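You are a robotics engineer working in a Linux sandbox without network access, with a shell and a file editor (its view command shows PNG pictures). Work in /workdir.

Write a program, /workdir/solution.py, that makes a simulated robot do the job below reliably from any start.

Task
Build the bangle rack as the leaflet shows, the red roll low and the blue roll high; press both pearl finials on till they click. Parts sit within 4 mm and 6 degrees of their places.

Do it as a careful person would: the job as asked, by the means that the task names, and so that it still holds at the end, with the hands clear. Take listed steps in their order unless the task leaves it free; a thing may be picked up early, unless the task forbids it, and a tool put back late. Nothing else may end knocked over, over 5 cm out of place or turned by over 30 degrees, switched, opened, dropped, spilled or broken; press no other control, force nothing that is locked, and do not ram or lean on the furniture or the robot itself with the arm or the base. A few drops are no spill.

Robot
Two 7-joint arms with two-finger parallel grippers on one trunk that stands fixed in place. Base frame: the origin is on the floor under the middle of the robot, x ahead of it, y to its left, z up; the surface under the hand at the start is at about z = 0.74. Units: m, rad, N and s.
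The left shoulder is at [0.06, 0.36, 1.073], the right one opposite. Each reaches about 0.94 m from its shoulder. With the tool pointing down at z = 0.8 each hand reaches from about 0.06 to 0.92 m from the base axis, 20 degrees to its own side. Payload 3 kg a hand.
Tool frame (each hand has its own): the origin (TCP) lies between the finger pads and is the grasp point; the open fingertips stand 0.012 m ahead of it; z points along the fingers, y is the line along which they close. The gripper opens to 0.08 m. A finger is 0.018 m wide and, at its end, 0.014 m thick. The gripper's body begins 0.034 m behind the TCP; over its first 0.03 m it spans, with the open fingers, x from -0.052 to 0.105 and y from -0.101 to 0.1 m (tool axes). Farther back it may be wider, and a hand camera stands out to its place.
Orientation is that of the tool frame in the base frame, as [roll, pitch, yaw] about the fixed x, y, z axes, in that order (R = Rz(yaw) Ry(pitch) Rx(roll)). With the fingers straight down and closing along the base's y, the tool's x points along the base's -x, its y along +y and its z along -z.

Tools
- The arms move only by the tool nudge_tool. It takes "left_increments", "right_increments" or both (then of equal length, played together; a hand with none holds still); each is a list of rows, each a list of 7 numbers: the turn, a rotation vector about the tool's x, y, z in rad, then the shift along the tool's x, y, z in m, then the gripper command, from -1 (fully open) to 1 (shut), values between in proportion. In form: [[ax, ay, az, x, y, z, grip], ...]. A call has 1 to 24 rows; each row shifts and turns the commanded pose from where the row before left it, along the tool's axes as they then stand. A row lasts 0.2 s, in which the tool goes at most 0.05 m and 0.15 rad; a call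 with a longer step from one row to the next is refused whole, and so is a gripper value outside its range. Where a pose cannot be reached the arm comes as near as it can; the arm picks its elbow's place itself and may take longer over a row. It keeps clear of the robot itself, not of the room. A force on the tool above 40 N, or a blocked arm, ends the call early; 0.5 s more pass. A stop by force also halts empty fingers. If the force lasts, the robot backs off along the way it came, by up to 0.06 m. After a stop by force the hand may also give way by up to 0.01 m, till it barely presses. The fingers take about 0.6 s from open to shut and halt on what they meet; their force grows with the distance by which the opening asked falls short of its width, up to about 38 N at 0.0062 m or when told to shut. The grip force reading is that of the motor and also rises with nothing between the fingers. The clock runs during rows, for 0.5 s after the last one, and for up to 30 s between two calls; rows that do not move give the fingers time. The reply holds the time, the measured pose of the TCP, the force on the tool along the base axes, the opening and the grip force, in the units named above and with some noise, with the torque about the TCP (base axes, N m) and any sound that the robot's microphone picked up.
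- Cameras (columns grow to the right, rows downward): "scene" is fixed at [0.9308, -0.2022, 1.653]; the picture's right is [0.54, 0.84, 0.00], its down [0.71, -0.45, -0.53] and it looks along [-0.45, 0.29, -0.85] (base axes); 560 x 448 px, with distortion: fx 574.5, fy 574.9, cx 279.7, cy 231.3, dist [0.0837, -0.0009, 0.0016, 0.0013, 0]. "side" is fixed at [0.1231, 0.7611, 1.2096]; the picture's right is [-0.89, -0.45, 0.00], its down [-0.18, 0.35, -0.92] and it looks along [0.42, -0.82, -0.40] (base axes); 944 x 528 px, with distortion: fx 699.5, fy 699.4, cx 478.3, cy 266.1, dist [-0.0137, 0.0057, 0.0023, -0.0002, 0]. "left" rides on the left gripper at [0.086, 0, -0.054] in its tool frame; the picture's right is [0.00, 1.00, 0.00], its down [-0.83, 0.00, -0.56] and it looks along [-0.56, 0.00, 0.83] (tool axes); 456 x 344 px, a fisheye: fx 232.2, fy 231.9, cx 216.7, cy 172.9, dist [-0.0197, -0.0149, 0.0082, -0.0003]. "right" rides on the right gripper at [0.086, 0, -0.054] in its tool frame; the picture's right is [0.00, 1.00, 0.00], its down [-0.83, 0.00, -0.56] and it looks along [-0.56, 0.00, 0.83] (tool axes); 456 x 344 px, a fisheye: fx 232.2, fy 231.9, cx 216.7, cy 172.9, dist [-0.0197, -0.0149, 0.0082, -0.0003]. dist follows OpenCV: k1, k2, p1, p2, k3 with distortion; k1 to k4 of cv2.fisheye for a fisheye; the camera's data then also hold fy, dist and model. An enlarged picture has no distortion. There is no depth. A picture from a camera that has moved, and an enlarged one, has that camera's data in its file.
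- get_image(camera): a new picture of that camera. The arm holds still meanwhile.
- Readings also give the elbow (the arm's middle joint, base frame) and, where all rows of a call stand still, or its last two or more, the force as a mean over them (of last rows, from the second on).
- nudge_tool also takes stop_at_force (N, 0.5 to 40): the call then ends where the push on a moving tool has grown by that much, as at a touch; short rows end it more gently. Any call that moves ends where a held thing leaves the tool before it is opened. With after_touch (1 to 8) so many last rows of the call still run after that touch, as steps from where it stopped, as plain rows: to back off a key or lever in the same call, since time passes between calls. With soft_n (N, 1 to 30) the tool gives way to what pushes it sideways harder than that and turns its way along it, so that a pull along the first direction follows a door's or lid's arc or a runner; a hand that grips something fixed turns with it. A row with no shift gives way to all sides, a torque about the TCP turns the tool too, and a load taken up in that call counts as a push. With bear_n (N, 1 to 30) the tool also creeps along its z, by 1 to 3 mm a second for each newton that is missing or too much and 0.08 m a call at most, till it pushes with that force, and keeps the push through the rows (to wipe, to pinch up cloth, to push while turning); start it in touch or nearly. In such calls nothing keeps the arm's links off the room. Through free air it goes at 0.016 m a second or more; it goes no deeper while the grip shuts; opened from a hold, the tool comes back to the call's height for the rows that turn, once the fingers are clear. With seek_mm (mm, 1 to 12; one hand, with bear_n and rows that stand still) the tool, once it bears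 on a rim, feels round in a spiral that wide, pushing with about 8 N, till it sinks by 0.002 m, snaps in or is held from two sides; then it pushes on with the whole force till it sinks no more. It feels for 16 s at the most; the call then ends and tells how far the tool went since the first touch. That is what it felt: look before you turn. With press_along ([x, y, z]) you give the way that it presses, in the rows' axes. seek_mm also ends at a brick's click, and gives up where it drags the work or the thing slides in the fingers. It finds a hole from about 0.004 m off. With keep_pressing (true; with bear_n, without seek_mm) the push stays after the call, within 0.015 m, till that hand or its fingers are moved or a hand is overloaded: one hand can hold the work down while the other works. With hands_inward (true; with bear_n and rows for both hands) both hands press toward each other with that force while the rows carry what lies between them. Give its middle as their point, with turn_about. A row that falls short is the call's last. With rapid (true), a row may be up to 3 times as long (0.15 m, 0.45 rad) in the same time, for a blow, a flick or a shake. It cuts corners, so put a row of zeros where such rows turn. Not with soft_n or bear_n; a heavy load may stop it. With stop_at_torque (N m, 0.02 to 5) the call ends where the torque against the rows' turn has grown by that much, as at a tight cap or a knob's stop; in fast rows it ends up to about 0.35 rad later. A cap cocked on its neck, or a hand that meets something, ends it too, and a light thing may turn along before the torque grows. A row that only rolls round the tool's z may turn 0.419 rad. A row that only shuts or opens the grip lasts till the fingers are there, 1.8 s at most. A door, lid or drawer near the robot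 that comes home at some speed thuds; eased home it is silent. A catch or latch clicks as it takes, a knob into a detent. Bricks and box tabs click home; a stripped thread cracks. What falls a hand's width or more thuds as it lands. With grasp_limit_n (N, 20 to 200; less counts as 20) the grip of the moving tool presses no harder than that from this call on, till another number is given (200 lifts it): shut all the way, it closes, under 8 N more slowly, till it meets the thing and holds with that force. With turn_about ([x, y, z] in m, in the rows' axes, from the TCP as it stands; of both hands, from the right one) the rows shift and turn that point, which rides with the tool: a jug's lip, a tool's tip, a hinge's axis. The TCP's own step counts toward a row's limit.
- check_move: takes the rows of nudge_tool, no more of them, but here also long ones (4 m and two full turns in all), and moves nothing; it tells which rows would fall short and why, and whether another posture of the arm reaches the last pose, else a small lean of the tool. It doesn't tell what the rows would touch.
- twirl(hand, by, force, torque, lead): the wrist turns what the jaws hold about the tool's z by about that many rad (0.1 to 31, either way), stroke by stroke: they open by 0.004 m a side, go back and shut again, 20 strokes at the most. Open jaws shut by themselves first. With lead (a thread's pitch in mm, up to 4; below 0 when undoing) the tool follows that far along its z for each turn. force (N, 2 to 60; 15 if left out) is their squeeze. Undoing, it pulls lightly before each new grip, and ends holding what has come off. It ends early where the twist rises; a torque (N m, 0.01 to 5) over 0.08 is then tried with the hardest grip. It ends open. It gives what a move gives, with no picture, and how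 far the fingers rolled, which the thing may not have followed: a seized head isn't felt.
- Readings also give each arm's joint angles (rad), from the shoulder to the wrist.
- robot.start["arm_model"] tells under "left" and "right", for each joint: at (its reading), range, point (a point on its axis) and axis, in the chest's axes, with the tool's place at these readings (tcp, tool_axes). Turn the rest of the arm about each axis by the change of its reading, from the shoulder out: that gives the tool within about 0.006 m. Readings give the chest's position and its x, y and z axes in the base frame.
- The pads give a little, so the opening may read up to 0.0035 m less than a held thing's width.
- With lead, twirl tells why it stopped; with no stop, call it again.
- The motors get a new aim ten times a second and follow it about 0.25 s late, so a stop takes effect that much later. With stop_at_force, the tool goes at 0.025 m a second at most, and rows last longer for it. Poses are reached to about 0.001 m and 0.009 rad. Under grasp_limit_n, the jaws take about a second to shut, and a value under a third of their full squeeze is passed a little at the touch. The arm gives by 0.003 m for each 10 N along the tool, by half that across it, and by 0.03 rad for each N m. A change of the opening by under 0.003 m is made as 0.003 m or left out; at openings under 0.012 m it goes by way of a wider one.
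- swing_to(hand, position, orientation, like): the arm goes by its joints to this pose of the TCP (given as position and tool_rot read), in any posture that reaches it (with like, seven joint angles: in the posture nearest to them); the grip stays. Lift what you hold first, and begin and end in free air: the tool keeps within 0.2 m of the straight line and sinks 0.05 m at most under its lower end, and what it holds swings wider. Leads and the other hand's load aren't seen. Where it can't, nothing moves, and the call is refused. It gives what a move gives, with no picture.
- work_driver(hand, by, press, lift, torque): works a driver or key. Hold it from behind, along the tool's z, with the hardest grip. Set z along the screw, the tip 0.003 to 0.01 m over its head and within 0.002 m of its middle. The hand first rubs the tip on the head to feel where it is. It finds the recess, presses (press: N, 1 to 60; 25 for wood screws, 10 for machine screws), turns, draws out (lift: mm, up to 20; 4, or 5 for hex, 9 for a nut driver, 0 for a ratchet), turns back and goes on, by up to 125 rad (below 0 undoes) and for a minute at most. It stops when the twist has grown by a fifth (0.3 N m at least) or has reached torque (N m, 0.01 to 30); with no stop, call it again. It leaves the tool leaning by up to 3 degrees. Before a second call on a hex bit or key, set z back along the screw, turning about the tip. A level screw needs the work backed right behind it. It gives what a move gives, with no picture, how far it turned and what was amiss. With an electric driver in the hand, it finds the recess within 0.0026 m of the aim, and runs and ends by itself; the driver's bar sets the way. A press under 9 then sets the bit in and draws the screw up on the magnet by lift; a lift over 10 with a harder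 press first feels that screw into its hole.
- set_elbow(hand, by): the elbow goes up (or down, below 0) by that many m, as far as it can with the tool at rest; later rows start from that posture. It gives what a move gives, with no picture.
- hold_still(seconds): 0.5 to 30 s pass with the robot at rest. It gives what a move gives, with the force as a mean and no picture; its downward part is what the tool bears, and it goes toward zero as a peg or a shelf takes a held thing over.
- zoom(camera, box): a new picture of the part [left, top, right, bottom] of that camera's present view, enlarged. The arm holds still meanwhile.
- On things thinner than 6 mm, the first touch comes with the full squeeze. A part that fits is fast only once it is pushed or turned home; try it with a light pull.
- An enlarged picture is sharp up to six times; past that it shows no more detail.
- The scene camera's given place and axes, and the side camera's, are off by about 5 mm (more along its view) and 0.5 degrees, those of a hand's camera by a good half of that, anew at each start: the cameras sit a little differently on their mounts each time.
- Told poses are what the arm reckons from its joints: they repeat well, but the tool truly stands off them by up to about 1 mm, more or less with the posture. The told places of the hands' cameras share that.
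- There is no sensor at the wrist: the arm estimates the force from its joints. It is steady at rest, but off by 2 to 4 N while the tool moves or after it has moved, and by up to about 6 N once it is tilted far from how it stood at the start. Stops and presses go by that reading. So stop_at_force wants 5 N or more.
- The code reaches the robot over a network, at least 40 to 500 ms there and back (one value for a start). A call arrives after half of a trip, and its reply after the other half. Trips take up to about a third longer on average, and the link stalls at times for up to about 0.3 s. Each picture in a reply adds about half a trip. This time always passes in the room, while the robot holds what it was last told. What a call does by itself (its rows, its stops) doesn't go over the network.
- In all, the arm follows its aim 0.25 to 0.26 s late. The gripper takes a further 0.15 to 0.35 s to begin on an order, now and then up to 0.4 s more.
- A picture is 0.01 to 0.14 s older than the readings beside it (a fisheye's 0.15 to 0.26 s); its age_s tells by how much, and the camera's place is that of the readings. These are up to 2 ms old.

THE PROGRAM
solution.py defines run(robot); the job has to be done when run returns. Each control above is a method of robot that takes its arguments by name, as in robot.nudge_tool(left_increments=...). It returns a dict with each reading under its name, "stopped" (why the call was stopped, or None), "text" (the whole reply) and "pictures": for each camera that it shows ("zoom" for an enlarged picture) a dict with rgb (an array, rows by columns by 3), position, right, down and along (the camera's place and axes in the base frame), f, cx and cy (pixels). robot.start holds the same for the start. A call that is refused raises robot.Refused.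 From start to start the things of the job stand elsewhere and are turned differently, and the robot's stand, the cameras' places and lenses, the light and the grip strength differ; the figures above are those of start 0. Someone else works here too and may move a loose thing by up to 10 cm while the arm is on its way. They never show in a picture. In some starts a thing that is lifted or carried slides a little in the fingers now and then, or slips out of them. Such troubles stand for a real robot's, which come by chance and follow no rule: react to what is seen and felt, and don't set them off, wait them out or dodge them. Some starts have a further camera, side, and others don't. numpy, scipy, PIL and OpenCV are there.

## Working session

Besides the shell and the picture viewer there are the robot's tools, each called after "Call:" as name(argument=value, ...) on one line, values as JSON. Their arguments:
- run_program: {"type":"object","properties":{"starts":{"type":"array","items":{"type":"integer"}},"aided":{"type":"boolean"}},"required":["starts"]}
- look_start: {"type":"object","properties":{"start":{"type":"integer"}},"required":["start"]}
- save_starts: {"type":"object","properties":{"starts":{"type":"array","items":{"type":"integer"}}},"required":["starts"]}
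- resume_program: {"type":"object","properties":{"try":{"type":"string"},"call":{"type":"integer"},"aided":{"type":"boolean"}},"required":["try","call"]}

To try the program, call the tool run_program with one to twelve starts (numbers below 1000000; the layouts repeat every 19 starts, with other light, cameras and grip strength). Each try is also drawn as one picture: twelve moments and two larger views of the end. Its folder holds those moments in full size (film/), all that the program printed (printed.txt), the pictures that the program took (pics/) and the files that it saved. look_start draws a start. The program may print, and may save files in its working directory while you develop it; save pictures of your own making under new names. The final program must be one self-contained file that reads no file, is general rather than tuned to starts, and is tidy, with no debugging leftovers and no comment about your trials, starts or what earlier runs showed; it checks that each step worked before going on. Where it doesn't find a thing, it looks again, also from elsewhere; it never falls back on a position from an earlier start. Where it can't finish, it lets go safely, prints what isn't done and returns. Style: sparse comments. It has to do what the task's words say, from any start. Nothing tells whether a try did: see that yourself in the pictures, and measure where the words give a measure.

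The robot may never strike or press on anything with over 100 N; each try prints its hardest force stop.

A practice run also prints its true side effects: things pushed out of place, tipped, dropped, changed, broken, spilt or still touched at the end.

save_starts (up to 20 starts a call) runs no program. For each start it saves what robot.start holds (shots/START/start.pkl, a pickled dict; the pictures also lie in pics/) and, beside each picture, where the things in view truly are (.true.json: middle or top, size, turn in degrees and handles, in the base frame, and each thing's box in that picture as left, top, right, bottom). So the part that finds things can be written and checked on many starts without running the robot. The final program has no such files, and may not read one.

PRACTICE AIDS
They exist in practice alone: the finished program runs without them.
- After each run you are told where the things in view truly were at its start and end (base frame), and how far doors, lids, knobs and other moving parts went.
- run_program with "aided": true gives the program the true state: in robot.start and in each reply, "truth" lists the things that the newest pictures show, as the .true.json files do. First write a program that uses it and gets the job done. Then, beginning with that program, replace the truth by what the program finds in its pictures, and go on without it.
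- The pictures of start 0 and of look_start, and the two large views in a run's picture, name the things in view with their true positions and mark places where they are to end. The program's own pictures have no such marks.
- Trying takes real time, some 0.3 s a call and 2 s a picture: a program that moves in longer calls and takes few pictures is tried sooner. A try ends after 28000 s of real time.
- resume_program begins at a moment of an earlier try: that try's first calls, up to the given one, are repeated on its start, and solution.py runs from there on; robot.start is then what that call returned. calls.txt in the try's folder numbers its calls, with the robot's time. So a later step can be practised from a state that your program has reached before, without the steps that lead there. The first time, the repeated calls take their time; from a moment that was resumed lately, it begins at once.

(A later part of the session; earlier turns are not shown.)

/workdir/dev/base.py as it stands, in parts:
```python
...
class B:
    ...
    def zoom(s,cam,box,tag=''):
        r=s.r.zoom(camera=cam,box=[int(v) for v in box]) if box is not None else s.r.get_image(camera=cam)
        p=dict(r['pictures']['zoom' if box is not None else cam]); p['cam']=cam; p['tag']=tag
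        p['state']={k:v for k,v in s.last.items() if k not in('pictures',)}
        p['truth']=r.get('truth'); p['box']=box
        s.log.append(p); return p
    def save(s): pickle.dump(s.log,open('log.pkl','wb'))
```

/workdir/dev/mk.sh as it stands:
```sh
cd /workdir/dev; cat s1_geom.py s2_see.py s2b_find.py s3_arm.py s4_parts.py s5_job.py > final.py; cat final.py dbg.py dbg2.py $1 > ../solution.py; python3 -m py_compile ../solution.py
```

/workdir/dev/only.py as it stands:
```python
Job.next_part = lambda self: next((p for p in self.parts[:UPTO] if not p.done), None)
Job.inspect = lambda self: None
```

View /workdir/dev/v.png

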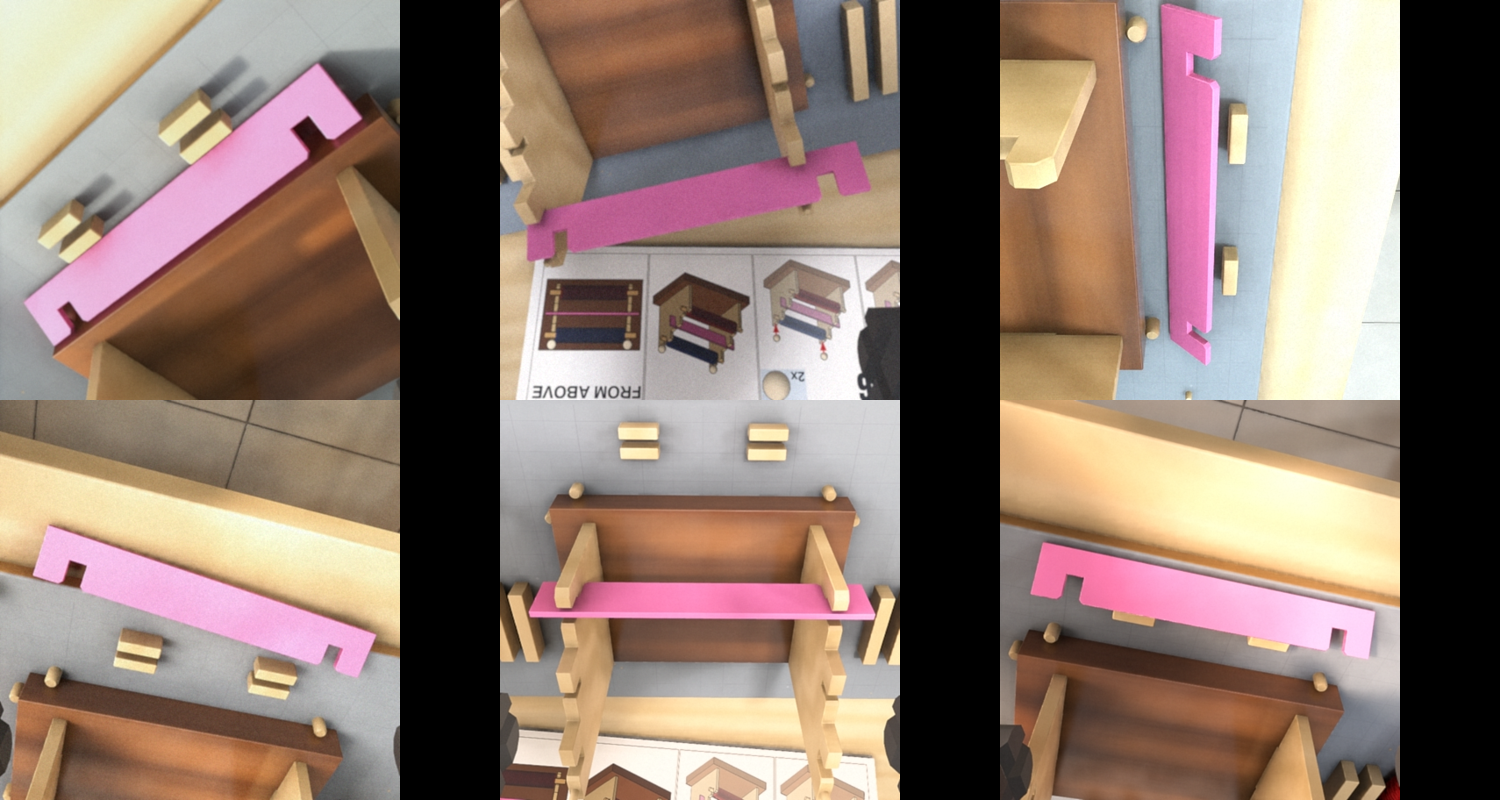

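```bash
cd /workdir; sed -n '/#301 take/,$p' runs/042_start2009/notes.txt | cut -c1-200 | head -14; echo; grep -E "stopped|>>" runs/042_start2020/notes.txt runs/042_start2023/notes.txt | cut -c1-260 | head -8; echo; sed -n '/FORCED/,$p' runs/042_start2008/notes.txt | cut -c1-170 | sed -n '10,24p'; cd dev; sed -n '/^class Evidence/,/^def likely_spots/p' s2b_find.py | head -120
```

```text
#301 take tie rail left c6.53 hand [ 81.  379.1   3.7   0.5   0.    0.4] w0.044 to [40. 12.] t20
#307 t567 confirm tie rail L64 sh 0.80 est [ 81.5 379.3 -10.1] err [ 0.5  0.3 -0.1] yaw -150.0 tilt 90
#309 t572 touch False tool [ 81.6 378.9   2.9] F [ 1.9 -0.3 -0.7]
#313 t577 check_hold tie rail L65 sh 0.32 est [ 82.1 379.   19.9] err [ 0.1  0.  -0.1] yaw -150.0 tilt 90 tool [ 81.8 378.9  33.1] F [ 0.3  0.4 -1.9] w 0.0269 grip [ -5.5 -14.   12.1]
#315 t586 bring [ 39.7  12.  123. ] [ -275.   275. -1553.]
#317 t588 check_hold tie rail L66 sh 0.09 est [ 44.5  12.4 161.2] err [ 0.5 -0.6 -0.8] yaw 90.0 tilt 160 tool [ 31.8  12.8 165.9] F [-1.2 -0.7 -1.5] w 0.0269 grip [ -5.5 -14.   12.4]
#318 t593 touch False tool [ 31.9  12.4 140. ] F [-0.3 -1.2  2.6]
#325 follow_board L67 sh 0.97 moved [0. 0. 0.] [-0. -0. -0.]
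#334 t623 study True tie rail L70 sh 0.68 est [ 44.8  12.7 135.5] err [-0.2 -0.3  0.5] yaw 90.0 tilt 150 off 81.2 cpu5.0
#334 t623 in_the_way []
#340 t636 study True tie rail L72 sh 0.68 est [ 45.1  12.8 135.4] err [ 0.1 -0.2  0.4] yaw 90.0 tilt 150 off 81.2 cpu2.3
>> trouble: there is no room to take the tie rail
#340 t636 recover 
#343 follow_board L73 sh 0.98 moved [0. 0. 0.] [-0. -0. -0.]

runs/042_start2020/notes.txt:   #157 nudge_tool ['stopped in row 2 (right hand): the held thing left the tool; the commanded pose is now the measured one']
runs/042_start2020/notes.txt:>> trouble: the right hand was stopped: stopped in row 2 (right hand): the held thing left the tool; the commanded pose is now the measured one
runs/042_start2020/notes.txt:>> trouble: FORCED DROP tie rail f0.99 at [  0. -12. 152.]
runs/042_start2020/notes.txt:>> not done: red roll, blue roll, finial, finial
runs/042_start2023/notes.txt:   #23 nudge_tool ['stopped in row 14 (left hand): the force on the tool passed its limit at 40 N (the readings are from after the stop); the commanded pose is now the measured one']
runs/042_start2023/notes.txt:>> trouble: FORCED DROP tie rail f0.39 at [-88. -13. 164.]
runs/042_start2023/notes.txt:>> trouble: there is no room to take the tie rail
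runs/042_start2023/notes.txt:>> trouble: there is no room to take the tie rail

#244 t377 in_the_way []
#244 t377 study False tie rail L52 sh 0.00 est [-122.3   -1.7   -4.1] err [  1.7  -1.7 -15.1] yaw -90.0 tilt 132 off 168.5
#252 t390 spot True tie rail L54 sh 0.56 est [-121.7    0.2    5.3] err [ 2.3  0.2 -5.7] yaw -90.0 tilt 132 cpu4.0
#265 t419 study True tie rail L57 sh 0.00 est [-121.1  -16.9   -5.1] err [  2.9 -16.9 -16.1] yaw -90.0 tilt 132 off 169.1 cpu7.1
>> trouble: there is no room to take the tie rail
#266 t422 recover 
#269 follow_board L58 sh 0.91 moved [0. 0. 0.] [0. 0. 0.]
#269 t426 study False tie rail L58 sh 0.91 est [-121.1  -16.9   -5.1] err [  2.9 -16.9 -16.1] yaw -90.0 tilt 132 off 169.1
#275 t432 spot True tie rail L60 sh 0.61 est [-121.6   -0.5    8.5] err [ 2.4 -0.5 -2.5] yaw -90.0 tilt 132 cpu4.2
#283 t449 study True tie rail L62 sh 0.00 est [-121.3   -7.2   -3.6] err [  2.7  -7.2 -14.6] yaw -90.0 tilt 132 off 167.5 cpu5.0
#283 t449 in_the_way []
#283 t449 study False tie rail L62 sh 0.00 est [-121.3   -7.2   -3.6] err [  2.7  -7.2 -14.6] yaw -90.0 tilt 132 off 167.5
#290 t461 spot True tie rail L64 sh 0.54 est [-121.6    0.9    2.2] err [ 2.4  0.9 -8.8] yaw -90.0 tilt 132 cpu4.1
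#298 t478 study True tie rail L66 sh 0.00 est [-121.8    4.1    0.2] err [  2.2   4.1 -10.8] yaw -90.0 tilt 132 off 165.3 cpu4.9
>> trouble: there is no room to take the tie rail
class Evidence:
    """A view laid out on the board's plane.

    image: 1 where it shows the colour, -1 where not and 0 where that tells nothing; lines: the edges' directions.
    """
    step = 0.002
    xs, ys = np.arange(-0.6, 0.6, step), np.arange(-0.9, 0.9, step)

    def __init__(self, view, colour, blockers, alike):
        self.eye = view.place
        plan, there = view.plan(self.xs, self.ys, 0.0)
        shows, hidden = coloured(plan, colour), self.shadow(blockers + view.hands) | ~there
        idle = np.where(shows, self.shadow(alike) | ~there, hidden)
        if colour == 'wood':
            idle |= shows & ~self.shadow(BOARD.boxes, -2)
        self.image = cv2.GaussianBlur(np.where(idle, 0, 2 * shows - 1).astype(np.float32), (0, 0), 1.2)
        light = cv2.GaussianBlur(np.log(plan + 15), (0, 0), 0.6)
        slope = np.gradient(light, axis=1) + 1j * np.gradient(light, axis=0)
        lines = -(slope ** 2).mean(2) / ((np.abs(slope) ** 2).mean(2) + 0.025 ** 2) * ~hidden
        self.lines = cv2.GaussianBlur(np.dstack([lines.real, lines.imag]).astype(np.float32), (0, 0), 1.0)

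    def cells(self, X):
        x, y, z = self.eye.tolist()
        stretch = z / self.step / np.maximum(z - X[..., 2], 0.01)
        return np.stack([(X[..., 1] - y) * stretch + float(y - self.ys[0]) / self.step,
                         (X[..., 0] - x) * stretch + float(x - self.xs[0]) / self.step], -1).astype(np.float32)

    def shadow(self, boxes, grow=1):
        mask = np.zeros((len(self.xs), len(self.ys)), np.uint8)
        for corners in boxes.corners():
            if corners[:, 2].min() < self.eye[2] - 0.01:
                cv2.fillConvexPoly(mask, cv2.convexHull(np.round(self.cells(corners)).astype(np.int32)), 1)
        return (cv2.dilate if grow > 0 else cv2.erode)(mask, np.ones((3, 3)), iterations=abs(grow)) > 0

    def at(self, X):
        return cv2.remap(self.image, self.cells(X), None, cv2.INTER_LINEAR)

    def along(self, X, tangents):
        """How well edges run along the tangents there."""
        cells = self.cells(X)
        u, v = np.moveaxis(self.cells(X + MM * tangents) - cells, -1, 0)
        lines = cv2.remap(self.lines, cells, None, cv2.INTER_LINEAR)
        return (lines[..., 0] * (u * u - v * v) + lines[..., 1] * 2 * u * v) / (u * u + v * v + 0.05)

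    def random_points(self, count, random):
        """Points on rays that show the colour, mostly low ones."""
        i, j = np.nonzero(self.image > 0.5)
        if len(i) < 30:
            return np.zeros((0, 3))
        k = random.integers(len(i), size=count)
        on_plane = np.stack([self.xs[i[k]], self.ys[j[k]], 0 * k], 1)
        return on_plane + (self.eye - on_plane) * (TABLE + 0.17 * random.random((count, 1)) ** 2) / self.eye[2]


def hunt(shape, twins, edges, evidence):
    """The poses in which the shape best covers the patches of its colour and their edges, however it lies."""
    random = np.random.default_rng(0)
    middle = shape.skin[0].mean(0)
    points, normals = np.float32([shape.skin[0] - middle, shape.skin[1]])
    rim, tangents, sides = np.float32(shape.rim(150)) - np.float32([middle, np.zeros(3), np.zeros(3)])[:, None]

    def scores(R, p, count, weight):
        turn, p = np.float32(R.transpose(0, 2, 1)), np.float32(p[:, None])
        X, N = points[:count] @ turn + p, normals[:count] @ turn
        over = X[..., 2] - surface_at(X)
        total = -len(evidence) * (np.clip(-over / 0.005 - 0.3, 0, 2).mean(1) + np.clip(over.min(1) - 0.02, 0, 0.04))
        for seen in evidence:
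            to_eye = seen.eye - p[:, 0]
            nearness = 0.09 / (to_eye ** 2).sum(1)
            facing = np.float32(unit(to_eye)[..., None])
            total += nearness * (seen.at(X) * np.maximum(N @ facing, 0)[..., 0]).mean(1)
            if weight:
                shown = (sides @ turn @ facing)[..., 0] > -0.2
                total += np.sqrt(nearness) * weight * (seen.along(rim @ turn + p, tangents @ turn) * shown).mean(1)
        return total

    def climb(R, p, spreads, *detail):
        for spread in spreads:
            steps = random.normal(size=(len(p), 24, 6)) * spread * (random.random((len(p), 24, 6)) < 0.5)
            steps[:, 0] = 0
            turns = Rotation.from_rotvec(0.3 * steps[..., 3:].reshape(-1, 3)).as_matrix()
            R, p = R[:, None] @ turns.reshape(-1, 24, 3, 3), p[:, None] + 0.015 * steps[..., :3]
            score = scores(R.reshape(-1, 3, 3), p.reshape(-1, 3), *detail).reshape(-1, 24)
            i = np.argsort(-score.max(1))[:max(10, int(0.9 * len(p)))]
            R, p, score = R[i, score.argmax(1)[i]], p[i, score.argmax(1)[i]], score.max(1)[i]
        return R, p, score

    seeds = np.concatenate([seen.random_points(30000 // len(evidence), random) for seen in evidence])
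    seeds = seeds[(np.abs(seeds[:, :2]) < (0.38, 0.62)).all(1)]
    if not len(seeds):
        return []
    seeds = seeds[np.argsort(-sum(seen.at(seeds[None])[0] for seen in evidence))[:15000]]
    angles = random.uniform(-PI, PI, (len(seeds), 3))
    angles[0::3, 0], angles[0::3, 1], angles[1::3, 0] = np.sign(angles[0::3, 0]) * PI / 2, 0, 0
    R = Rotation.from_euler('xyz', angles).as_matrix()
    p = seeds - 0.8 * np.einsum('nij,nj->ni', R, points[random.integers(len(points), size=len(seeds))])
    best = np.argsort(-scores(R, p, 100, 0))[:700]
    R, p, _ = climb(R[best], p[best], 0.87 ** np.arange(5), 100, 0)
    R, p, _ = climb(R, p, 0.55 * 0.93 ** np.arange(16), 150, edges)
    R, p = (R[:12, None] @ np.array(twins)[:, :3, :3]).reshape(-1, 3, 3), np.repeat(p[:12], len(twins), 0)
    R, p, score = climb(R, p, 0.55 * 0.91 ** np.arange(28), 300, edges)
    good = score > max(0.03, 0.7 * score[0])
    return [frame(axes.T, place - axes @ middle) for axes, place in zip(R[good], p[good])]
```

```bash
cd /workdir/dev; sed -n '/^class View/,$p' s2_see.py; sed -n '1,/^class Part/p' s4_parts.py
```

```text
class View:
    def __init__(self, eye, picture, hands=None, told=None):
        self.eye, self.picture = eye, picture
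        self.hands = hands or Boxes()
        self.told = told_pose(picture) if told is None else told
        self.rgb = np.asarray(picture['rgb'])[..., :3].astype(np.float32)
        self.soft = cv2.GaussianBlur(self.rgb, (0, 0), 0.8)
        self.size = np.array(self.rgb.shape[1::-1])

    @property
    def camera(self):
        return inv(self.eye.board) @ self.told @ self.eye.mount

    @property
    def place(self):
        return self.camera[:3, 3]

    def project(self, X):
        return lens(self.picture, apply(inv(self.camera), X))

    def inside(self, q, margin=3):
        return (q >= margin).all(-1) & (q <= self.size - 1 - margin).all(-1)

    def clear(self, X, blockers):
        return self.inside(self.project(X)) & ~blockers.hide(X, self.place) & ~self.hands.hide(X, self.place, -2 * MM)

    def scale(self, X):
        """Pixels per metre at X."""
        c = apply(inv(self.camera), X)
        return self.picture['f'] / (norm(c, axis=-1) if self.picture.get('model') == 'fisheye' else c[..., 2])

    def sample(self, q, image=None):
        q = q.astype(np.float32)
        return cv2.remap(self.soft if image is None else image, q[..., 0], q[..., 1], cv2.INTER_LINEAR,
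                         borderMode=cv2.BORDER_REPLICATE)

    def plan(self, xs, ys, z):
        """The picture laid out on a level plane (rows along x), and where it holds something."""
        X = np.stack(np.broadcast_arrays(xs[:, None], ys[None], z), -1)
        q = self.project(X)
        return self.sample(q, self.rgb), self.inside(q, 1)


def edge_search(view, q, normal, reach):
    """Offsets from q along the normals to the strongest edge nearby, and which of them are clear."""
    s = np.arange(-np.ceil(reach) - 1, np.ceil(reach) + 1.01, 0.5)
    tangent = normal[:, ::-1] * [1, -1]
    line = q[:, None] + s[None, :, None] * normal[:, None]
    profile = sum(view.sample(line + k * tangent[:, None]) for k in (-2, -1, 0, 1, 2)) / 5
    slope = (profile[:, 2:] - profile[:, :-2]) / (profile.mean(1, keepdims=True) + 25)
    grey = slope.mean(2, keepdims=True)
    g = norm(grey + 2 * (slope - grey), axis=2)
    s = s[1:-1]
    peak = (g[:, 1:-1] >= g[:, :-2]) & (g[:, 1:-1] >= g[:, 2:])
    worth = np.where(peak, np.sqrt(g[:, 1:-1]) * np.exp(-0.5 * (s[1:-1] / reach) ** 2), 0)
    k = worth.argmax(1) + 1
    i = np.arange(len(q))
    a, b, c = g[i, k - 1], g[i, k], g[i, k + 1]
    clear = peak[i, k - 1] & (b > 0.03)
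    return s[k] + np.where(clear, 0.25 * (a - c) / np.minimum(a - 2 * b + c, -1e-6), 0), clear


class Fit:
    """Moves x till the shapes' edges lie on the pictures' edges.

    terms: (view, shape, between, blockers); between(x) is the shape's pose in the camera's axes.
    """

    def __init__(self, terms, sigma, reaches, start=None):
        sigma = np.array(sigma, float)
        x = np.zeros(len(sigma)) if start is None else np.array(start, float)
        for reach in reaches:
            found = [self.measure(term, x, reach) for term in terms]
            self.count = sum(f[0] for f in found)
            found = [f[1:] for f in found if len(f) > 1]
            if not found:
                self.x, self.share, self.spread = x, 0.0, sigma
                return
            soft = np.concatenate([np.maximum(reach * 0.3, 0.5 / f[5]) for f in found])
            for _ in range(3):
                r = self.misses(found, x)
                J = np.stack([(self.misses(found, x + d) - r) / 1e-5 for d in np.eye(len(x)) * 1e-5], 1)
                w = 0.1 / (soft ** 2 + r ** 2)
                H = J.T @ (J * w[:, None]) + np.diag(sigma ** -2)
                x = x - np.linalg.solve(H, J.T @ (w * r) + x / sigma ** 2)
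        self.x = x
        self.spread = np.sqrt(np.diag(inv(H)))
        self.rest = self.misses(found, x)
        spare = 0.4 * MM * (len({id(f[0]) for f in found}) > 1)
        near = np.concatenate([np.maximum(f[1].roughness + spare, 0.9 / f[5]) for f in found])
        self.share = np.sum(np.abs(self.rest) < near) / max(self.count, 1)

    @staticmethod
    def measure(term, x, reach):
        view, shape, between, blockers = term
        T = between(x)
        eye = inv(T)[:3, 3]
        P, tangents = shape.outline(eye)
        c = apply(T, P)
        q = lens(view.picture, c)
        along = lens(view.picture, apply(T, P + tangents * MM)) - q
        camera = view.camera
        scale = view.picture['f'] / np.maximum(c[:, 2], 0.01)
        seen = shape.visible(eye) & view.inside(q, 5) & (c[:, 2] > 0.02) & (norm(along, axis=1) > 0.15 * MM * scale)
        i = np.flatnonzero(seen)
        world = apply(camera, c[i])
        i = i[~(blockers.hide(world, camera[:3, 3]) | view.hands.hide(world, camera[:3, 3], -1.5 * MM))]
        if len(i) < 3:
            return (len(i),)
        normal = unit(along[i])[:, ::-1] * [1, -1]
        offset, clear = edge_search(view, q[i], normal, max(1.5, reach * np.median(scale[i])))
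        hit = q[i] + offset[:, None] * normal
        return len(i), view, shape, between, i[clear], (hit[clear], normal[clear]), scale[i][clear]

    @staticmethod
    def misses(found, x):
        out = []
        for view, shape, between, i, (hit, normal), scale in found:
            T = between(x)
            P = shape.outline(inv(T)[:3, 3])[0][i]
            out.append(np.sum((lens(view.picture, apply(T, P)) - hit) * normal, 1) / scale)
        return np.concatenate(out)


def reaches_from(first):
    steps = [first]
    while steps[-1] > 0.7 * MM:
        steps.append(steps[-1] * 0.65)
    return [first] + steps + steps[-1:]


def fit_group(views, things, about, sigma, reach, blockers, start=None):
    """One small motion about a frame that brings (shape, pose) things onto the pictures."""
    terms = [(v, shape, lambda x, C=inv(v.camera) @ about, B=inv(about) @ T: C @ pose6(x) @ B, blockers)
             for v in views for shape, T in things]
    fit = Fit(terms, sigma, reaches_from(reach), start)
    fit.motion = about @ pose6(fit.x) @ inv(about)
    return fit


def fit_part(views, shape, guess, sigma, reach, blockers, pivot=(0, 0, 0), start=None):
    """The pose of one part near a guess; sigma is in the part's axes, turns are about the pivot."""
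    fit = fit_group(views, [(shape, guess)], guess @ pose(pivot), sigma, reach, blockers, start)
    fit.pose = fit.motion @ guess
    return fit


def tints(rgb):
    log = np.log(rgb + 8)
    return np.stack([log[..., 0] - log[..., 2], log[..., 0] - log[..., 1]], -1).astype(np.float32)


def match_board(view, xs, ys, yaws):
    """Best (score, pose) of the board by its colours, among middles on the grid xs, ys."""
    step = xs[1] - xs[0]
    n = int(0.2 / step)
    pad = np.arange(-n, n + 1) * step
    wide = [np.concatenate([v[0] + pad[:n], v, v[-1] + pad[n + 1:]]) for v in (xs, ys)]
    plan, there = view.plan(wide[0], wide[1], 0.6 * PLINTH_TOP)
    image = np.clip(tints(plan), -0.5, 1.3)
    image[~there] = np.median(image[there], 0) if there.any() else 0
    best = (-1.0, np.eye(4))
    for yaw in yaws:
        u = pad[:, None] * np.cos(yaw) + pad[None] * np.sin(yaw)
        v = -pad[:, None] * np.sin(yaw) + pad[None] * np.cos(yaw)
        model = np.zeros(u.shape + (2,), np.float32)
        model[np.abs(u) > 0.14] = 0.5, 0.18
        model[(np.abs(u) < 0.07) & (np.abs(v) < 0.1)] = 0.8, 0.5
        model[(np.abs(u + 0.11) < 0.004) & (np.abs(v) < 0.095)] = 0.2, 0.6
        mask = ((np.abs(u) < 0.155) & (np.abs(v) < 0.128)).astype(np.float32)
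        score = np.nan_to_num(cv2.matchTemplate(image, model, cv2.TM_CCOEFF_NORMED, mask=mask), posinf=0, neginf=0)
        i, j = np.unravel_index(score.argmax(), score.shape)
        if score[i, j] > best[0]:
            best = (score[i, j], placed(xs[i], ys[j], 0, yaw))
    return best


# ---------------------------------------------------------------- the parts

YAWS = np.arange(24) * PI / 12
HOLDERS = [placed(0.04, 0.15 * s, 0, yaw) for s in (1, -1) for yaw in (0, PI)]
SLOTS = [placed(0, SLOT_Y * s, SEAT, yaw) for s in (1, -1) for yaw in (0, PI)]
TABLE_SPOTS = [(x, s * y) for s in (1, -1) for x, y in ((-0.03, 0.38), (0.08, 0.38))]


class Part:
```

```bash
cd /workdir/dev; cp -r /workdir/dev /workdir/dev_037; printf 'UPTO, KINDS, NDROP, SEED = 2, [0, 1], 3, 1\n' > extra.py; cat only.py stress.py >> extra.py; sh mk.sh extra.py
```

```text
(no output)
```

Call:
run_program(starts=[2000,2002,2005,2007,2010,2012,2014,2018], aided=true)

```text
start 2000: the program ran to its end; ended at 709 s after 416 calls; force stops 0; side effects: none; picture: runs/043_start2000/film.png
truly, at the start (base frame, m): rack end middle [0.533, 0.14, 0.822], turned -90.0 degrees; rack end middle [0.523, -0.16, 0.822], turned 90.0 degrees; tie rail middle [0.378, -0.01, 0.766], turned -90.0 degrees; bangle roll middle [0.508, 0.225, 0.77], turned 0.0 degrees; bangle roll middle [0.48, -0.302, 0.765], turned -104.0 degrees; pearl finial middle [0.489, 0.171, 0.76], turned -12.0 degrees; pearl finial middle [0.602, -0.062, 0.76], turned -116.0 degrees; rack plinth middle [0.488, -0.01, 0.763], turned -90.0 degrees; bangle rack leaflet middle [0.779, -0.084, 0.873], turned -80.0 degrees; grey work board middle [0.488, -0.01, 0.755], turned -90.0 degrees
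truly, at the end (base frame, m): rack end middle [0.493, 0.065, 0.826], turned -90.0 degrees; rack end middle [0.493, -0.085, 0.826], turned -90.0 degrees; tie rail middle [0.379, -0.01, 0.766], turned -90.0 degrees; bangle roll middle [0.508, 0.225, 0.77], turned 0.0 degrees; bangle roll middle [0.529, -0.314, 0.764], turned -104.0 degrees; pearl finial middle [0.489, 0.171, 0.76], turned -12.0 degrees; pearl finial middle [0.393, -0.235, 0.76], turned -116.0 degrees
drops {0: 3, 1: 2};  tie rail, red roll, blue roll, finial, f

start 2002: the program ran to its end; ended at 798 s after 543 calls; force stops 0; side effects: none; picture: runs/043_start2002/film.png
truly, at the start (base frame, m): rack end middle [0.533, 0.19, 0.822], turned -90.0 degrees; rack end middle [0.523, -0.11, 0.822], turned 90.0 degrees; tie rail middle [0.378, 0.04, 0.766], turned -90.0 degrees; bangle roll middle [0.433, 0.398, 0.756], turned -109.0 degrees; bangle roll middle [0.424, -0.206, 0.77], turned -161.0 degrees; pearl finial middle [0.364, -0.113, 0.76], turned 97.0 degrees; pearl finial middle [0.612, -0.136, 0.76], turned -108.0 degrees; bangle rack leaflet middle [0.781, 0.081, 0.873], turned -88.0 degrees; rack plinth middle [0.488, 0.04, 0.763], turned -90.0 degrees; grey work board middle [0.488, 0.04, 0.755], turned -90.0 degrees
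truly, at the end (base frame, m): rack end middle [0.493, 0.115, 0.826], turned -90.0 degrees; rack end middle [0.573, -0.344, 0.744], turned 162.0 degrees; tie rail middle [0.378, 0.04, 0.766], turned -90.0 degrees; bangle roll middle [0.434, 0.398, 0.756], turned -109.0 degrees; bangle roll middle [0.424, -0.206, 0.77], turned -161.0 degrees; pearl finial middle [0.364, -0.113, 0.76], turned 97.0 degrees; pearl finial middle [0.612, -0.136, 0.76], turned -108.0 degrees
drops {0: 3, 1: 2}; the right end is not to be found | the right end is not to be found | the right end is not to be found | the right end is not to be found | the right end is not to be found | gave up after 6 tries |  right end, tie rail, red roll, blue roll

start 2005: the program ran to its end; ended at 942 s after 518 calls; force stops 0; side effects: none; picture: runs/043_start2005/film.png
truly, at the start (base frame, m): rack end middle [0.633, 0.09, 0.822], turned -90.0 degrees; rack end middle [0.623, -0.21, 0.822], turned 90.0 degrees; tie rail middle [0.478, -0.06, 0.766], turned -90.0 degrees; bangle roll middle [0.596, 0.193, 0.767], turned 137.0 degrees; bangle roll middle [0.519, -0.309, 0.767], turned -25.0 degrees; pearl finial middle [0.449, 0.133, 0.76], turned 142.0 degrees; pearl finial middle [0.463, -0.182, 0.76], turned 50.0 degrees; rack plinth middle [0.588, -0.06, 0.763], turned -90.0 degrees; grey work board middle [0.588, -0.06, 0.755], turned -90.0 degrees; bangle rack leaflet middle [0.897, -0.073, 0.873], turned -88.0 degrees
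truly, at the end (base frame, m): rack end middle [0.593, 0.015, 0.826], turned -90.0 degrees; rack end middle [0.592, -0.135, 0.826], turned -90.0 degrees; tie rail middle [0.478, -0.06, 0.766], turned -90.0 degrees; bangle roll middle [0.597, 0.194, 0.767], turned 137.0 degrees; bangle roll middle [0.519, -0.308, 0.767], turned -26.0 degrees; pearl finial middle [0.449, 0.133, 0.76], turned 142.0 degrees; pearl finial middle [0.463, -0.182, 0.76], turned 50.0 degrees
drops {0: 3, 1: 3};  tie rail, red roll, blue roll, finial, f

start 2007: the program ran to its end; ended at 494 s after 312 calls; force stops 0; side effects: none; picture: runs/043_start2007/film.png
truly, at the start (base frame, m): rack end middle [0.483, 0.19, 0.822], turned -90.0 degrees; rack end middle [0.473, -0.11, 0.822], turned 90.0 degrees; tie rail middle [0.328, 0.04, 0.766], turned -90.0 degrees; bangle roll middle [0.476, 0.242, 0.767], turned -175.0 degrees; bangle roll middle [0.485, -0.149, 0.767], turned 169.0 degrees; pearl finial middle [0.541, 0.077, 0.76], turned 31.0 degrees; pearl finial middle [0.244, -0.124, 0.748], turned 98.0 degrees; bangle rack leaflet middle [0.714, -0.011, 0.873], turned -84.0 degrees; rack plinth middle [0.438, 0.04, 0.763], turned -90.0 degrees; grey work board middle [0.438, 0.04, 0.755], turned -90.0 degrees
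truly, at the end (base frame, m): rack end middle [0.443, 0.115, 0.826], turned -90.0 degrees; rack end middle [0.443, -0.035, 0.826], turned -90.0 degrees; tie rail middle [0.328, 0.04, 0.766], turned -90.0 degrees; bangle roll middle [0.477, 0.235, 0.767], turned -175.0 degrees; bangle roll middle [0.483, -0.155, 0.767], turned 169.0 degrees; pearl finial middle [0.487, 0.431, 0.748], turned 35.0 degrees; pearl finial middle [0.244, -0.124, 0.748], turned 98.0 degrees
drops {0: 3, 1: 1};  tie rail, red roll, blue roll, finial, f

start 2010: the program ran to its end; ended at 659 s after 413 calls; force stops 0; side effects: none; picture: runs/043_start2010/film.png
truly, at the start (base frame, m): rack end middle [0.683, 0.09, 0.822], turned -90.0 degrees; rack end middle [0.673, -0.21, 0.822], turned 90.0 degrees; tie rail middle [0.528, -0.06, 0.766], turned -90.0 degrees; bangle roll middle [0.59, 0.145, 0.767], turned -12.0 degrees; bangle roll middle [0.572, -0.333, 0.767], turned 87.0 degrees; pearl finial middle [0.72, 0.261, 0.748], turned 47.0 degrees; pearl finial middle [0.748, -0.161, 0.76], turned 60.0 degrees; rack plinth middle [0.638, -0.06, 0.763], turned -90.0 degrees; grey work board middle [0.638, -0.06, 0.755], turned -90.0 degrees
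truly, at the end (base frame, m): rack end middle [0.643, 0.015, 0.826], turned -90.0 degrees; rack end middle [0.643, -0.135, 0.826], turned -90.0 degrees; tie rail middle [0.528, -0.06, 0.766], turned -90.0 degrees; bangle roll middle [0.59, 0.148, 0.767], turned -12.0 degrees; bangle roll middle [0.575, -0.333, 0.767], turned 87.0 degrees; pearl finial middle [0.72, 0.261, 0.748], turned 47.0 degrees; pearl finial middle [0.748, -0.161, 0.76], turned 60.0 degrees
drops {0: 3, 1: 3};  tie rail, red roll, blue roll, finial, f

start 2012: the program ran to its end; ended at 867 s after 520 calls; force stops 0; side effects: none; picture: runs/043_start2012/film.png
truly, at the start (base frame, m): rack end middle [0.683, 0.19, 0.822], turned -90.0 degrees; rack end middle [0.673, -0.11, 0.822], turned 90.0 degrees; tie rail middle [0.528, 0.04, 0.766], turned -90.0 degrees; bangle roll middle [0.711, 0.314, 0.767], turned 155.0 degrees; bangle roll middle [0.639, -0.354, 0.755], turned 155.0 degrees; pearl finial middle [0.787, 0.128, 0.749], turned -157.0 degrees; pearl finial middle [0.76, 0.007, 0.76], turned 151.0 degrees; rack plinth middle [0.638, 0.04, 0.763], turned -90.0 degrees; grey work board middle [0.638, 0.04, 0.755], turned -90.0 degrees; bangle rack leaflet middle [0.927, 0.065, 0.873], turned -86.0 degrees
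truly, at the end (base frame, m): rack end middle [0.643, 0.115, 0.826], turned -90.0 degrees; rack end middle [0.643, -0.035, 0.826], turned -90.0 degrees; tie rail middle [0.528, 0.04, 0.766], turned -90.0 degrees; bangle roll middle [0.711, 0.314, 0.767], turned 155.0 degrees; bangle roll middle [0.639, -0.354, 0.755], turned 155.0 degrees; pearl finial middle [0.541, 0.265, 0.76], turned -157.0 degrees; pearl finial middle [0.658, -0.195, 0.76], turned 150.0 degrees
drops {0: 3, 1: 3};  tie rail, red roll, blue roll, finial, f

start 2014: the program ran to its end; ended at 905 s after 568 calls; force stops 0; side effects: none; picture: runs/043_start2014/film.png
truly, at the start (base frame, m): rack end middle [0.583, 0.19, 0.822], turned -90.0 degrees; rack end middle [0.573, -0.11, 0.822], turned 90.0 degrees; tie rail middle [0.428, 0.04, 0.766], turned -90.0 degrees; bangle roll middle [0.508, 0.275, 0.771], turned -15.0 degrees; bangle roll middle [0.541, -0.255, 0.765], turned -95.0 degrees; pearl finial middle [0.387, 0.033, 0.748], turned 174.0 degrees; pearl finial middle [0.403, -0.006, 0.76], turned -99.0 degrees; rack plinth middle [0.538, 0.04, 0.763], turned -90.0 degrees; bangle rack leaflet middle [0.843, 0.131, 0.873], turned -89.0 degrees; grey work board middle [0.538, 0.04, 0.755], turned -90.0 degrees
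truly, at the end (base frame, m): rack end middle [0.543, 0.115, 0.826], turned -90.0 degrees; rack end middle [0.543, -0.035, 0.826], turned -90.0 degrees; tie rail middle [0.428, 0.04, 0.766], turned -90.0 degrees; bangle roll middle [0.506, 0.274, 0.771], turned -12.0 degrees; bangle roll middle [0.544, -0.256, 0.764], turned -95.0 degrees; pearl finial middle [0.387, 0.033, 0.748], turned 174.0 degrees; pearl finial middle [0.403, -0.006, 0.76], turned -99.0 degrees
drops {0: 2, 1: 3}; the left hand does not reach its aim | the left hand does not reach its aim |  tie rail, red roll, blue roll, finial, f

start 2018: the program ran to its end; ended at 370 s after 242 calls; force stops 0; side effects: none; picture: runs/043_start2018/film.png
truly, at the start (base frame, m): rack end middle [0.483, 0.19, 0.822], turned -90.0 degrees; rack end middle [0.473, -0.11, 0.822], turned 90.0 degrees; tie rail middle [0.328, 0.04, 0.766], turned -90.0 degrees; bangle roll middle [0.533, 0.44, 0.755], turned 169.0 degrees; bangle roll middle [0.474, -0.246, 0.766], turned 70.0 degrees; pearl finial middle [0.324, 0.259, 0.76], turned 107.0 degrees; pearl finial middle [0.344, -0.083, 0.76], turned 69.0 degrees; rack plinth middle [0.438, 0.04, 0.763], turned -90.0 degrees; grey work board middle [0.438, 0.04, 0.755], turned -90.0 degrees; bangle rack leaflet middle [0.718, -0.032, 0.873], turned -87.0 degrees
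truly, at the end (base frame, m): rack end middle [0.53, 0.091, 0.771], turned -180.0 degrees; rack end middle [0.473, -0.11, 0.822], turned 90.0 degrees; tie rail middle [0.328, 0.04, 0.766], turned -90.0 degrees; bangle roll middle [0.533, 0.44, 0.755], turned 169.0 degrees; bangle roll middle [0.474, -0.247, 0.766], turned 70.0 degrees; pearl finial middle [0.324, 0.259, 0.76], turned 107.0 degrees; pearl finial middle [0.344, -0.083, 0.76], turned 69.0 degrees
drops {0: 1}; there is no room to take the left end | there is no room to take the left end | there is no room to take the left end | there is no room to take the left end | there is no room to take the left end | gave up after 6 tries |  left end, right end, tie rail, red roll,
```

```bash
cd /workdir; for s in 2000 2002 2005 2007 2010 2012 2014 2018; do echo == $s; awk '/FORCED/{printf "%s %s f%s: ", $5,$6,substr($7,2); want=1; next} want&&/study|not to be/{k=$0; sub(/^.*(study|trouble:) /,"",k); sub(/ off.*/,"",k); sub(/(left|right) end /,"",k); sub(/ sh [0-9.]+/,"",k); gsub(/ +/," ",k); print k; want=0}' runs/043_start$s/notes.txt | cut -c1-120; done; python3 - <<'EOF'
from PIL import Image
import glob
S=Image.new('RGB',(1400,450))
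m=Image.open(sorted(glob.glob('/workdir/runs/043_start2002/film/11*.png'))[0]).convert('RGB'); m.thumbnail((560,450)); S.paste(m,(0,0))
fs=sorted(glob.glob('/workdir/runs/043_start2018/pics/*zoom.png'))
for i in (1,2):
    m=Image.open(fs[-i]).convert('RGB'); m.thumbnail((420,450)); S.paste(m,(140+420*i,0))
S.save('/workdir/dev/v.png')
EOF
```

```text
== 2000
left end f0.71: True L39 est [26.9 63. 26.4] err [-0.1 -0. 0.4] yaw 116.0 tilt 90
left end f0.51: True L46 est [20.7 71.3 26.6] err [-0.3 0.3 0.6] yaw 117.0 tilt 90
left end f0.94: True L53 est [ 4.6 3.2 26.8] err [-0.4 0.2 0.8] yaw 107.0 tilt 90
right end f0.19: True L69 est [-40. -48.2 30.1] err [ 0. -0.2 1.1] yaw 169.0 tilt 88
right end f0.89: True L86 est [ 4.9 -74.8 75. ] err [-0.1 0.2 1. ] yaw -90.0 tilt 0
== 2002
left end f0.50: True L29 est [25.4 59.6 26.1] err [ 0.4 -0.4 0.1] yaw 97.0 tilt 90
left end f0.40: True L36 est [20.6 67.9 26.6] err [ 0.6 -0.1 0.6] yaw 102.0 tilt 90
left end f0.97: True L43 est [ 5.3 5.2 26.3] err [ 0.3 -0.8 0.3] yaw 129.0 tilt 90
right end f0.65: True L59 est [-43.8 -82.5 25.9] err [-0.8 -0.5 -0.1] yaw 119.0 tilt 90
right end f0.99: the is not to be found
== 2005
left end f0.94: False L39 est [ 6.5 73.9 79.8] err [-33.5 -4.1 -14.2] yaw -90.0 tilt 25
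left end f0.75: True L52 est [ 43.2 149.4 71.2] err [0.2 0.4 1.2] yaw -90.0 tilt 0
left end f0.30: True L59 est [ 42.7 151.1 71.5] err [-0.3 0.1 1.5] yaw -90.0 tilt 0
right end f0.44: True L75 est [ 90.5 -108.3 19.7] err [-0.5 -0.3 0.7] yaw 175.0 tilt 106
right end f0.61: True L98 est [ 42.2 -151.1 71. ] err [ 0.2 -0.1 1. ] yaw -90.0 tilt 0
right end f0.49: True L105 est [ 33.4 -60.6 26.4] err [ 0.4 -0.6 0.4] yaw 119.0 tilt 90
== 2007
left end f0.19: True L37 est [ 46.1 149.2 70.8] err [ 0.1 -0.8 0.8] yaw -90.0 tilt 0
left end f0.32: True L44 est [ 45.2 150. 70.7] err [-0.8 0. 0.7] yaw -90.0 tilt 0
left end f0.89: True L53 est [ 4.6 74.6 75.1] err [-0.4 -0.4 1.1] yaw -90.0 tilt 0
right end f0.24: True L64 est [ 5.6 -75.1 74.6] err [ 0.6 -0.1 0.6] yaw -90.0 tilt 0
== 2010
left end f0.21: True L29 est [51.3 61.8 26.3] err [ 0.3 -0.2 0.3] yaw -165.0 tilt 90
left end f0.98: True L36 est [ 4.5 4.4 27. ] err [-0.5 0.4 1. ] yaw 111.0 tilt 90
left end f0.46: True L43 est [ 5.4 24.9 26.9] err [-0.6 -0.1 0.9] yaw 94.0 tilt 90
right end f0.54: True L65 est [ 19.8 -115.3 86.7] err [-0.2 -0.3 0.7] yaw -2.0 tilt 11
right end f0.65: True L74 est [ 48.3 -149.5 70.8] err [0.3 0.5 0.8] yaw -90.0 tilt 0
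right end f0.34: True L81 est [ 42.4 -65.6 26.8] err [0.4 0.4 0.8] yaw 31.0 tilt 90
== 2012
left end f0.22: True L49 est [ 47.4 149.2 71.2] err [ 0.4 -0.8 1.2] yaw -90.0 tilt 0
left end f0.47: True L56 est [55.6 65. 26.2] err [0.6 0. 0.2] yaw -163.0 tilt 90
left end f0.84: True L63 est [19.7 61.4 26.6] err [-0.3 0.4 0.6] yaw 107.0 tilt 90
right end f0.28: True L81 est [ 35.1 -153.2 71.3] err [ 0.1 -0.2 0.3] yaw 90.0 tilt 3
right end f0.17: True L90 est [ -4.9 -75.3 75.1] err [ 0.1 -0.3 1.1] yaw 90.0 tilt 0
right end f0.75: True L99 est [ 42.9 -149.7 71.1] err [-0.1 0.3 1.1] yaw -90.0 tilt 0
== 2014
left end f0.27: True L31 est [ 46.5 149.9 71. ] err [-0.5 -0.1 1. ] yaw -90.0 tilt 0
left end f0.75: True L40 est [ 5.1 74.8 74.8] err [ 0.1 -0.2 0.8] yaw -90.0 tilt 0
right end f0.37: True L51 est [ 32.8 -150.5 71.1] err [0.8 0.5 1.1] yaw 90.0 tilt 0
right end f0.45: True L58 est [ 90.1 -96.7 20.5] err [0.1 0.3 0.5] yaw 180.0 tilt 106
right end f0.57: True L93 est [ 23.2 -51.7 27. ] err [0.2 0.3 1. ] yaw -167.0 tilt 90
== 2018
left end f0.25: True L30 est [92.3 51.1 19.8] err [0.3 0.1 0.8] yaw -180.0 tilt 101
```

View /workdir/dev/v.png

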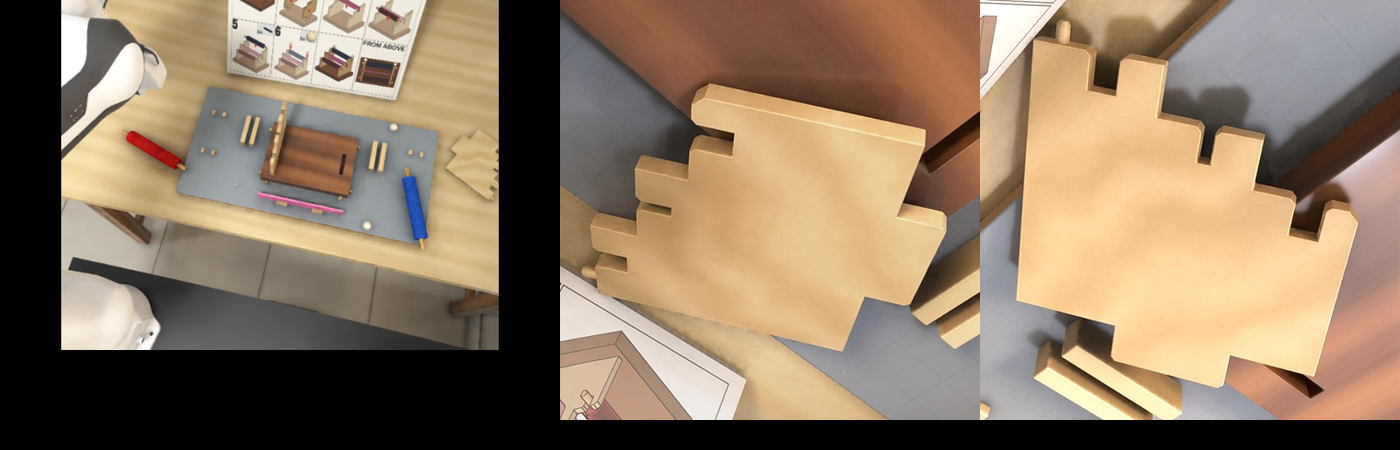

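```bash
cd /workdir; grep -A22 "FORCED DROP right end f0.65" runs/043_start2002/notes.txt | cut -c1-170; grep -B4 -A1 "does not reach" runs/043_start2014/notes.txt | cut -c1-200
```

```text
>> trouble: FORCED DROP right end f0.65 at [ 23. -95. 156.]
#270 t405 recover 
#274 follow_board L55 sh 0.77 moved [ 0.  0. -0.] [ 0. -0.  0.]
#280 t414 spot True right end L57 sh 0.89 est [-44.4 -83.3  25.8] err [-1.4 -1.3 -0.2] yaw 119.0 tilt 90 cpu4.8
#288 t429 study True right end L59 sh 1.00 est [-43.8 -82.5  25.9] err [-0.8 -0.5 -0.1] yaw 119.0 tilt 90 off 187.1
#288 take right end right c8.95 hand [   4.1 -123.8   34.6   -0.6   -0.    -0. ] w0.072 to [ 122. -325.] t90
#294 t440 confirm right end L60 sh 0.99 est [-43.2 -82.7  26.1] err [-0.2 -0.7  0.1] yaw 119.0 tilt 90
#296 t444 touch False tool [   4.8 -124.    34.9] F [-1.9 -0.4 -0.7]
#300 t447 check_hold right end L61 sh 0.16 est [-43.5 -83.   55.4] err [ 0.5 -0.   0.4] yaw -138.0 tilt 90 tool [   4.7 -124.3   64.2] F [-0.8 -1.2 -0.2] w 0.0493 grip [-
#301 t452 bring [ 122.2 -325.3   -8. ] [ -516. -1927.  1927.]
#303 t453 check_hold right end L62 sh 0.11 est [  81.7 -384.    30.2] err [-1.3 -1.   0.2] yaw -79.0 tilt 90 tool [ 117.6 -331.8   39.1] F [-0.3  0.8  0.2] w 0.0493 grip 
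#305 t462 touch True tool [ 118.3 -331.8    0.9] F [1.6 0.3 0.2]
#312 follow_board L63 sh 0.98 moved [ 0.  0. -0.] [ 0. -0.  0.]
#321 t484 study True right end L65 sh 0.90 est [  81.8 -384.    -8. ] err [-2.2 -1.   0. ] yaw 161.0 tilt 90 off 420.4
#321 take right end right c4.99 hand [  19.8 -411.8    3.7   -2.1    0.     0.5] w0.072 to [  0. -75.] t0
#327 t496 confirm right end L66 sh 0.96 est [  82.2 -384.    -7.8] err [-1.8 -1.   0.2] yaw 161.0 tilt 90
#329 t500 touch False tool [  20.6 -412.1    3.9] F [0.1 0.3 2.4]
#333 t504 check_hold right end L67 sh 0.01 est [  82.2 -383.7   21.7] err [-0.8 -0.7 -0.3] yaw -25.0 tilt 90 tool [  19.9 -411.9   33.6] F [ 0.1  0.4 -1.7] w 0.0493 grip 
#333 t504 easy_way False held True
   #335 nudge_tool ['heard: thud']
>> trouble: FORCED DROP right end f0.99 at [  20. -412.  325.]
#337 t511 recover 
#341 follow_board L68 sh 0.99 moved [ 0.  0. -0.] [ 0. -0.  0.]
#285 t431 easy_way False held True
   #286 nudge_tool ['left hand out of reach, approached as far as the arm can: row 8 (row 8: the arm is stretched; short by 0.024 m and 0.0 rad)']
   #288 nudge_tool ['left hand out of reach, approached as far as the arm can: row 1 (row 1: the arm is stretched; short by 0.021 m and 0.0 rad)']
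   #290 nudge_tool ['left hand out of reach, approached as far as the arm can: row 1 (row 1: the arm is stretched; short by 0.018 m and 0.0 rad)']
>> trouble: the left hand does not reach its aim
   #292 nudge_tool ['left hand out of reach, approached as far as the arm can: row 1 (row 1: the arm is stretched; short by 0.014 m and 0.0 rad)']
--
#339 t531 easy_way False held True
   #340 nudge_tool ['left hand out of reach, approached as far as the arm can: row 8 (row 8: the arm is stretched; short by 0.02 m and 0.0 rad)']
   #342 nudge_tool ['left hand out of reach, approached as far as the arm can: row 1 (row 1: the arm is stretched; short by 0.018 m and 0.0 rad)']
   #344 nudge_tool ['left hand out of reach, approached as far as the arm can: row 1 (row 1: the arm is stretched; short by 0.015 m and 0.0 rad)']
>> trouble: the left hand does not reach its aim
   #346 nudge_tool ['left hand out of reach, approached as far as the arm can: row 1 (row 1: the arm is stretched; short by 0.011 m and 0.0 rad)']
```

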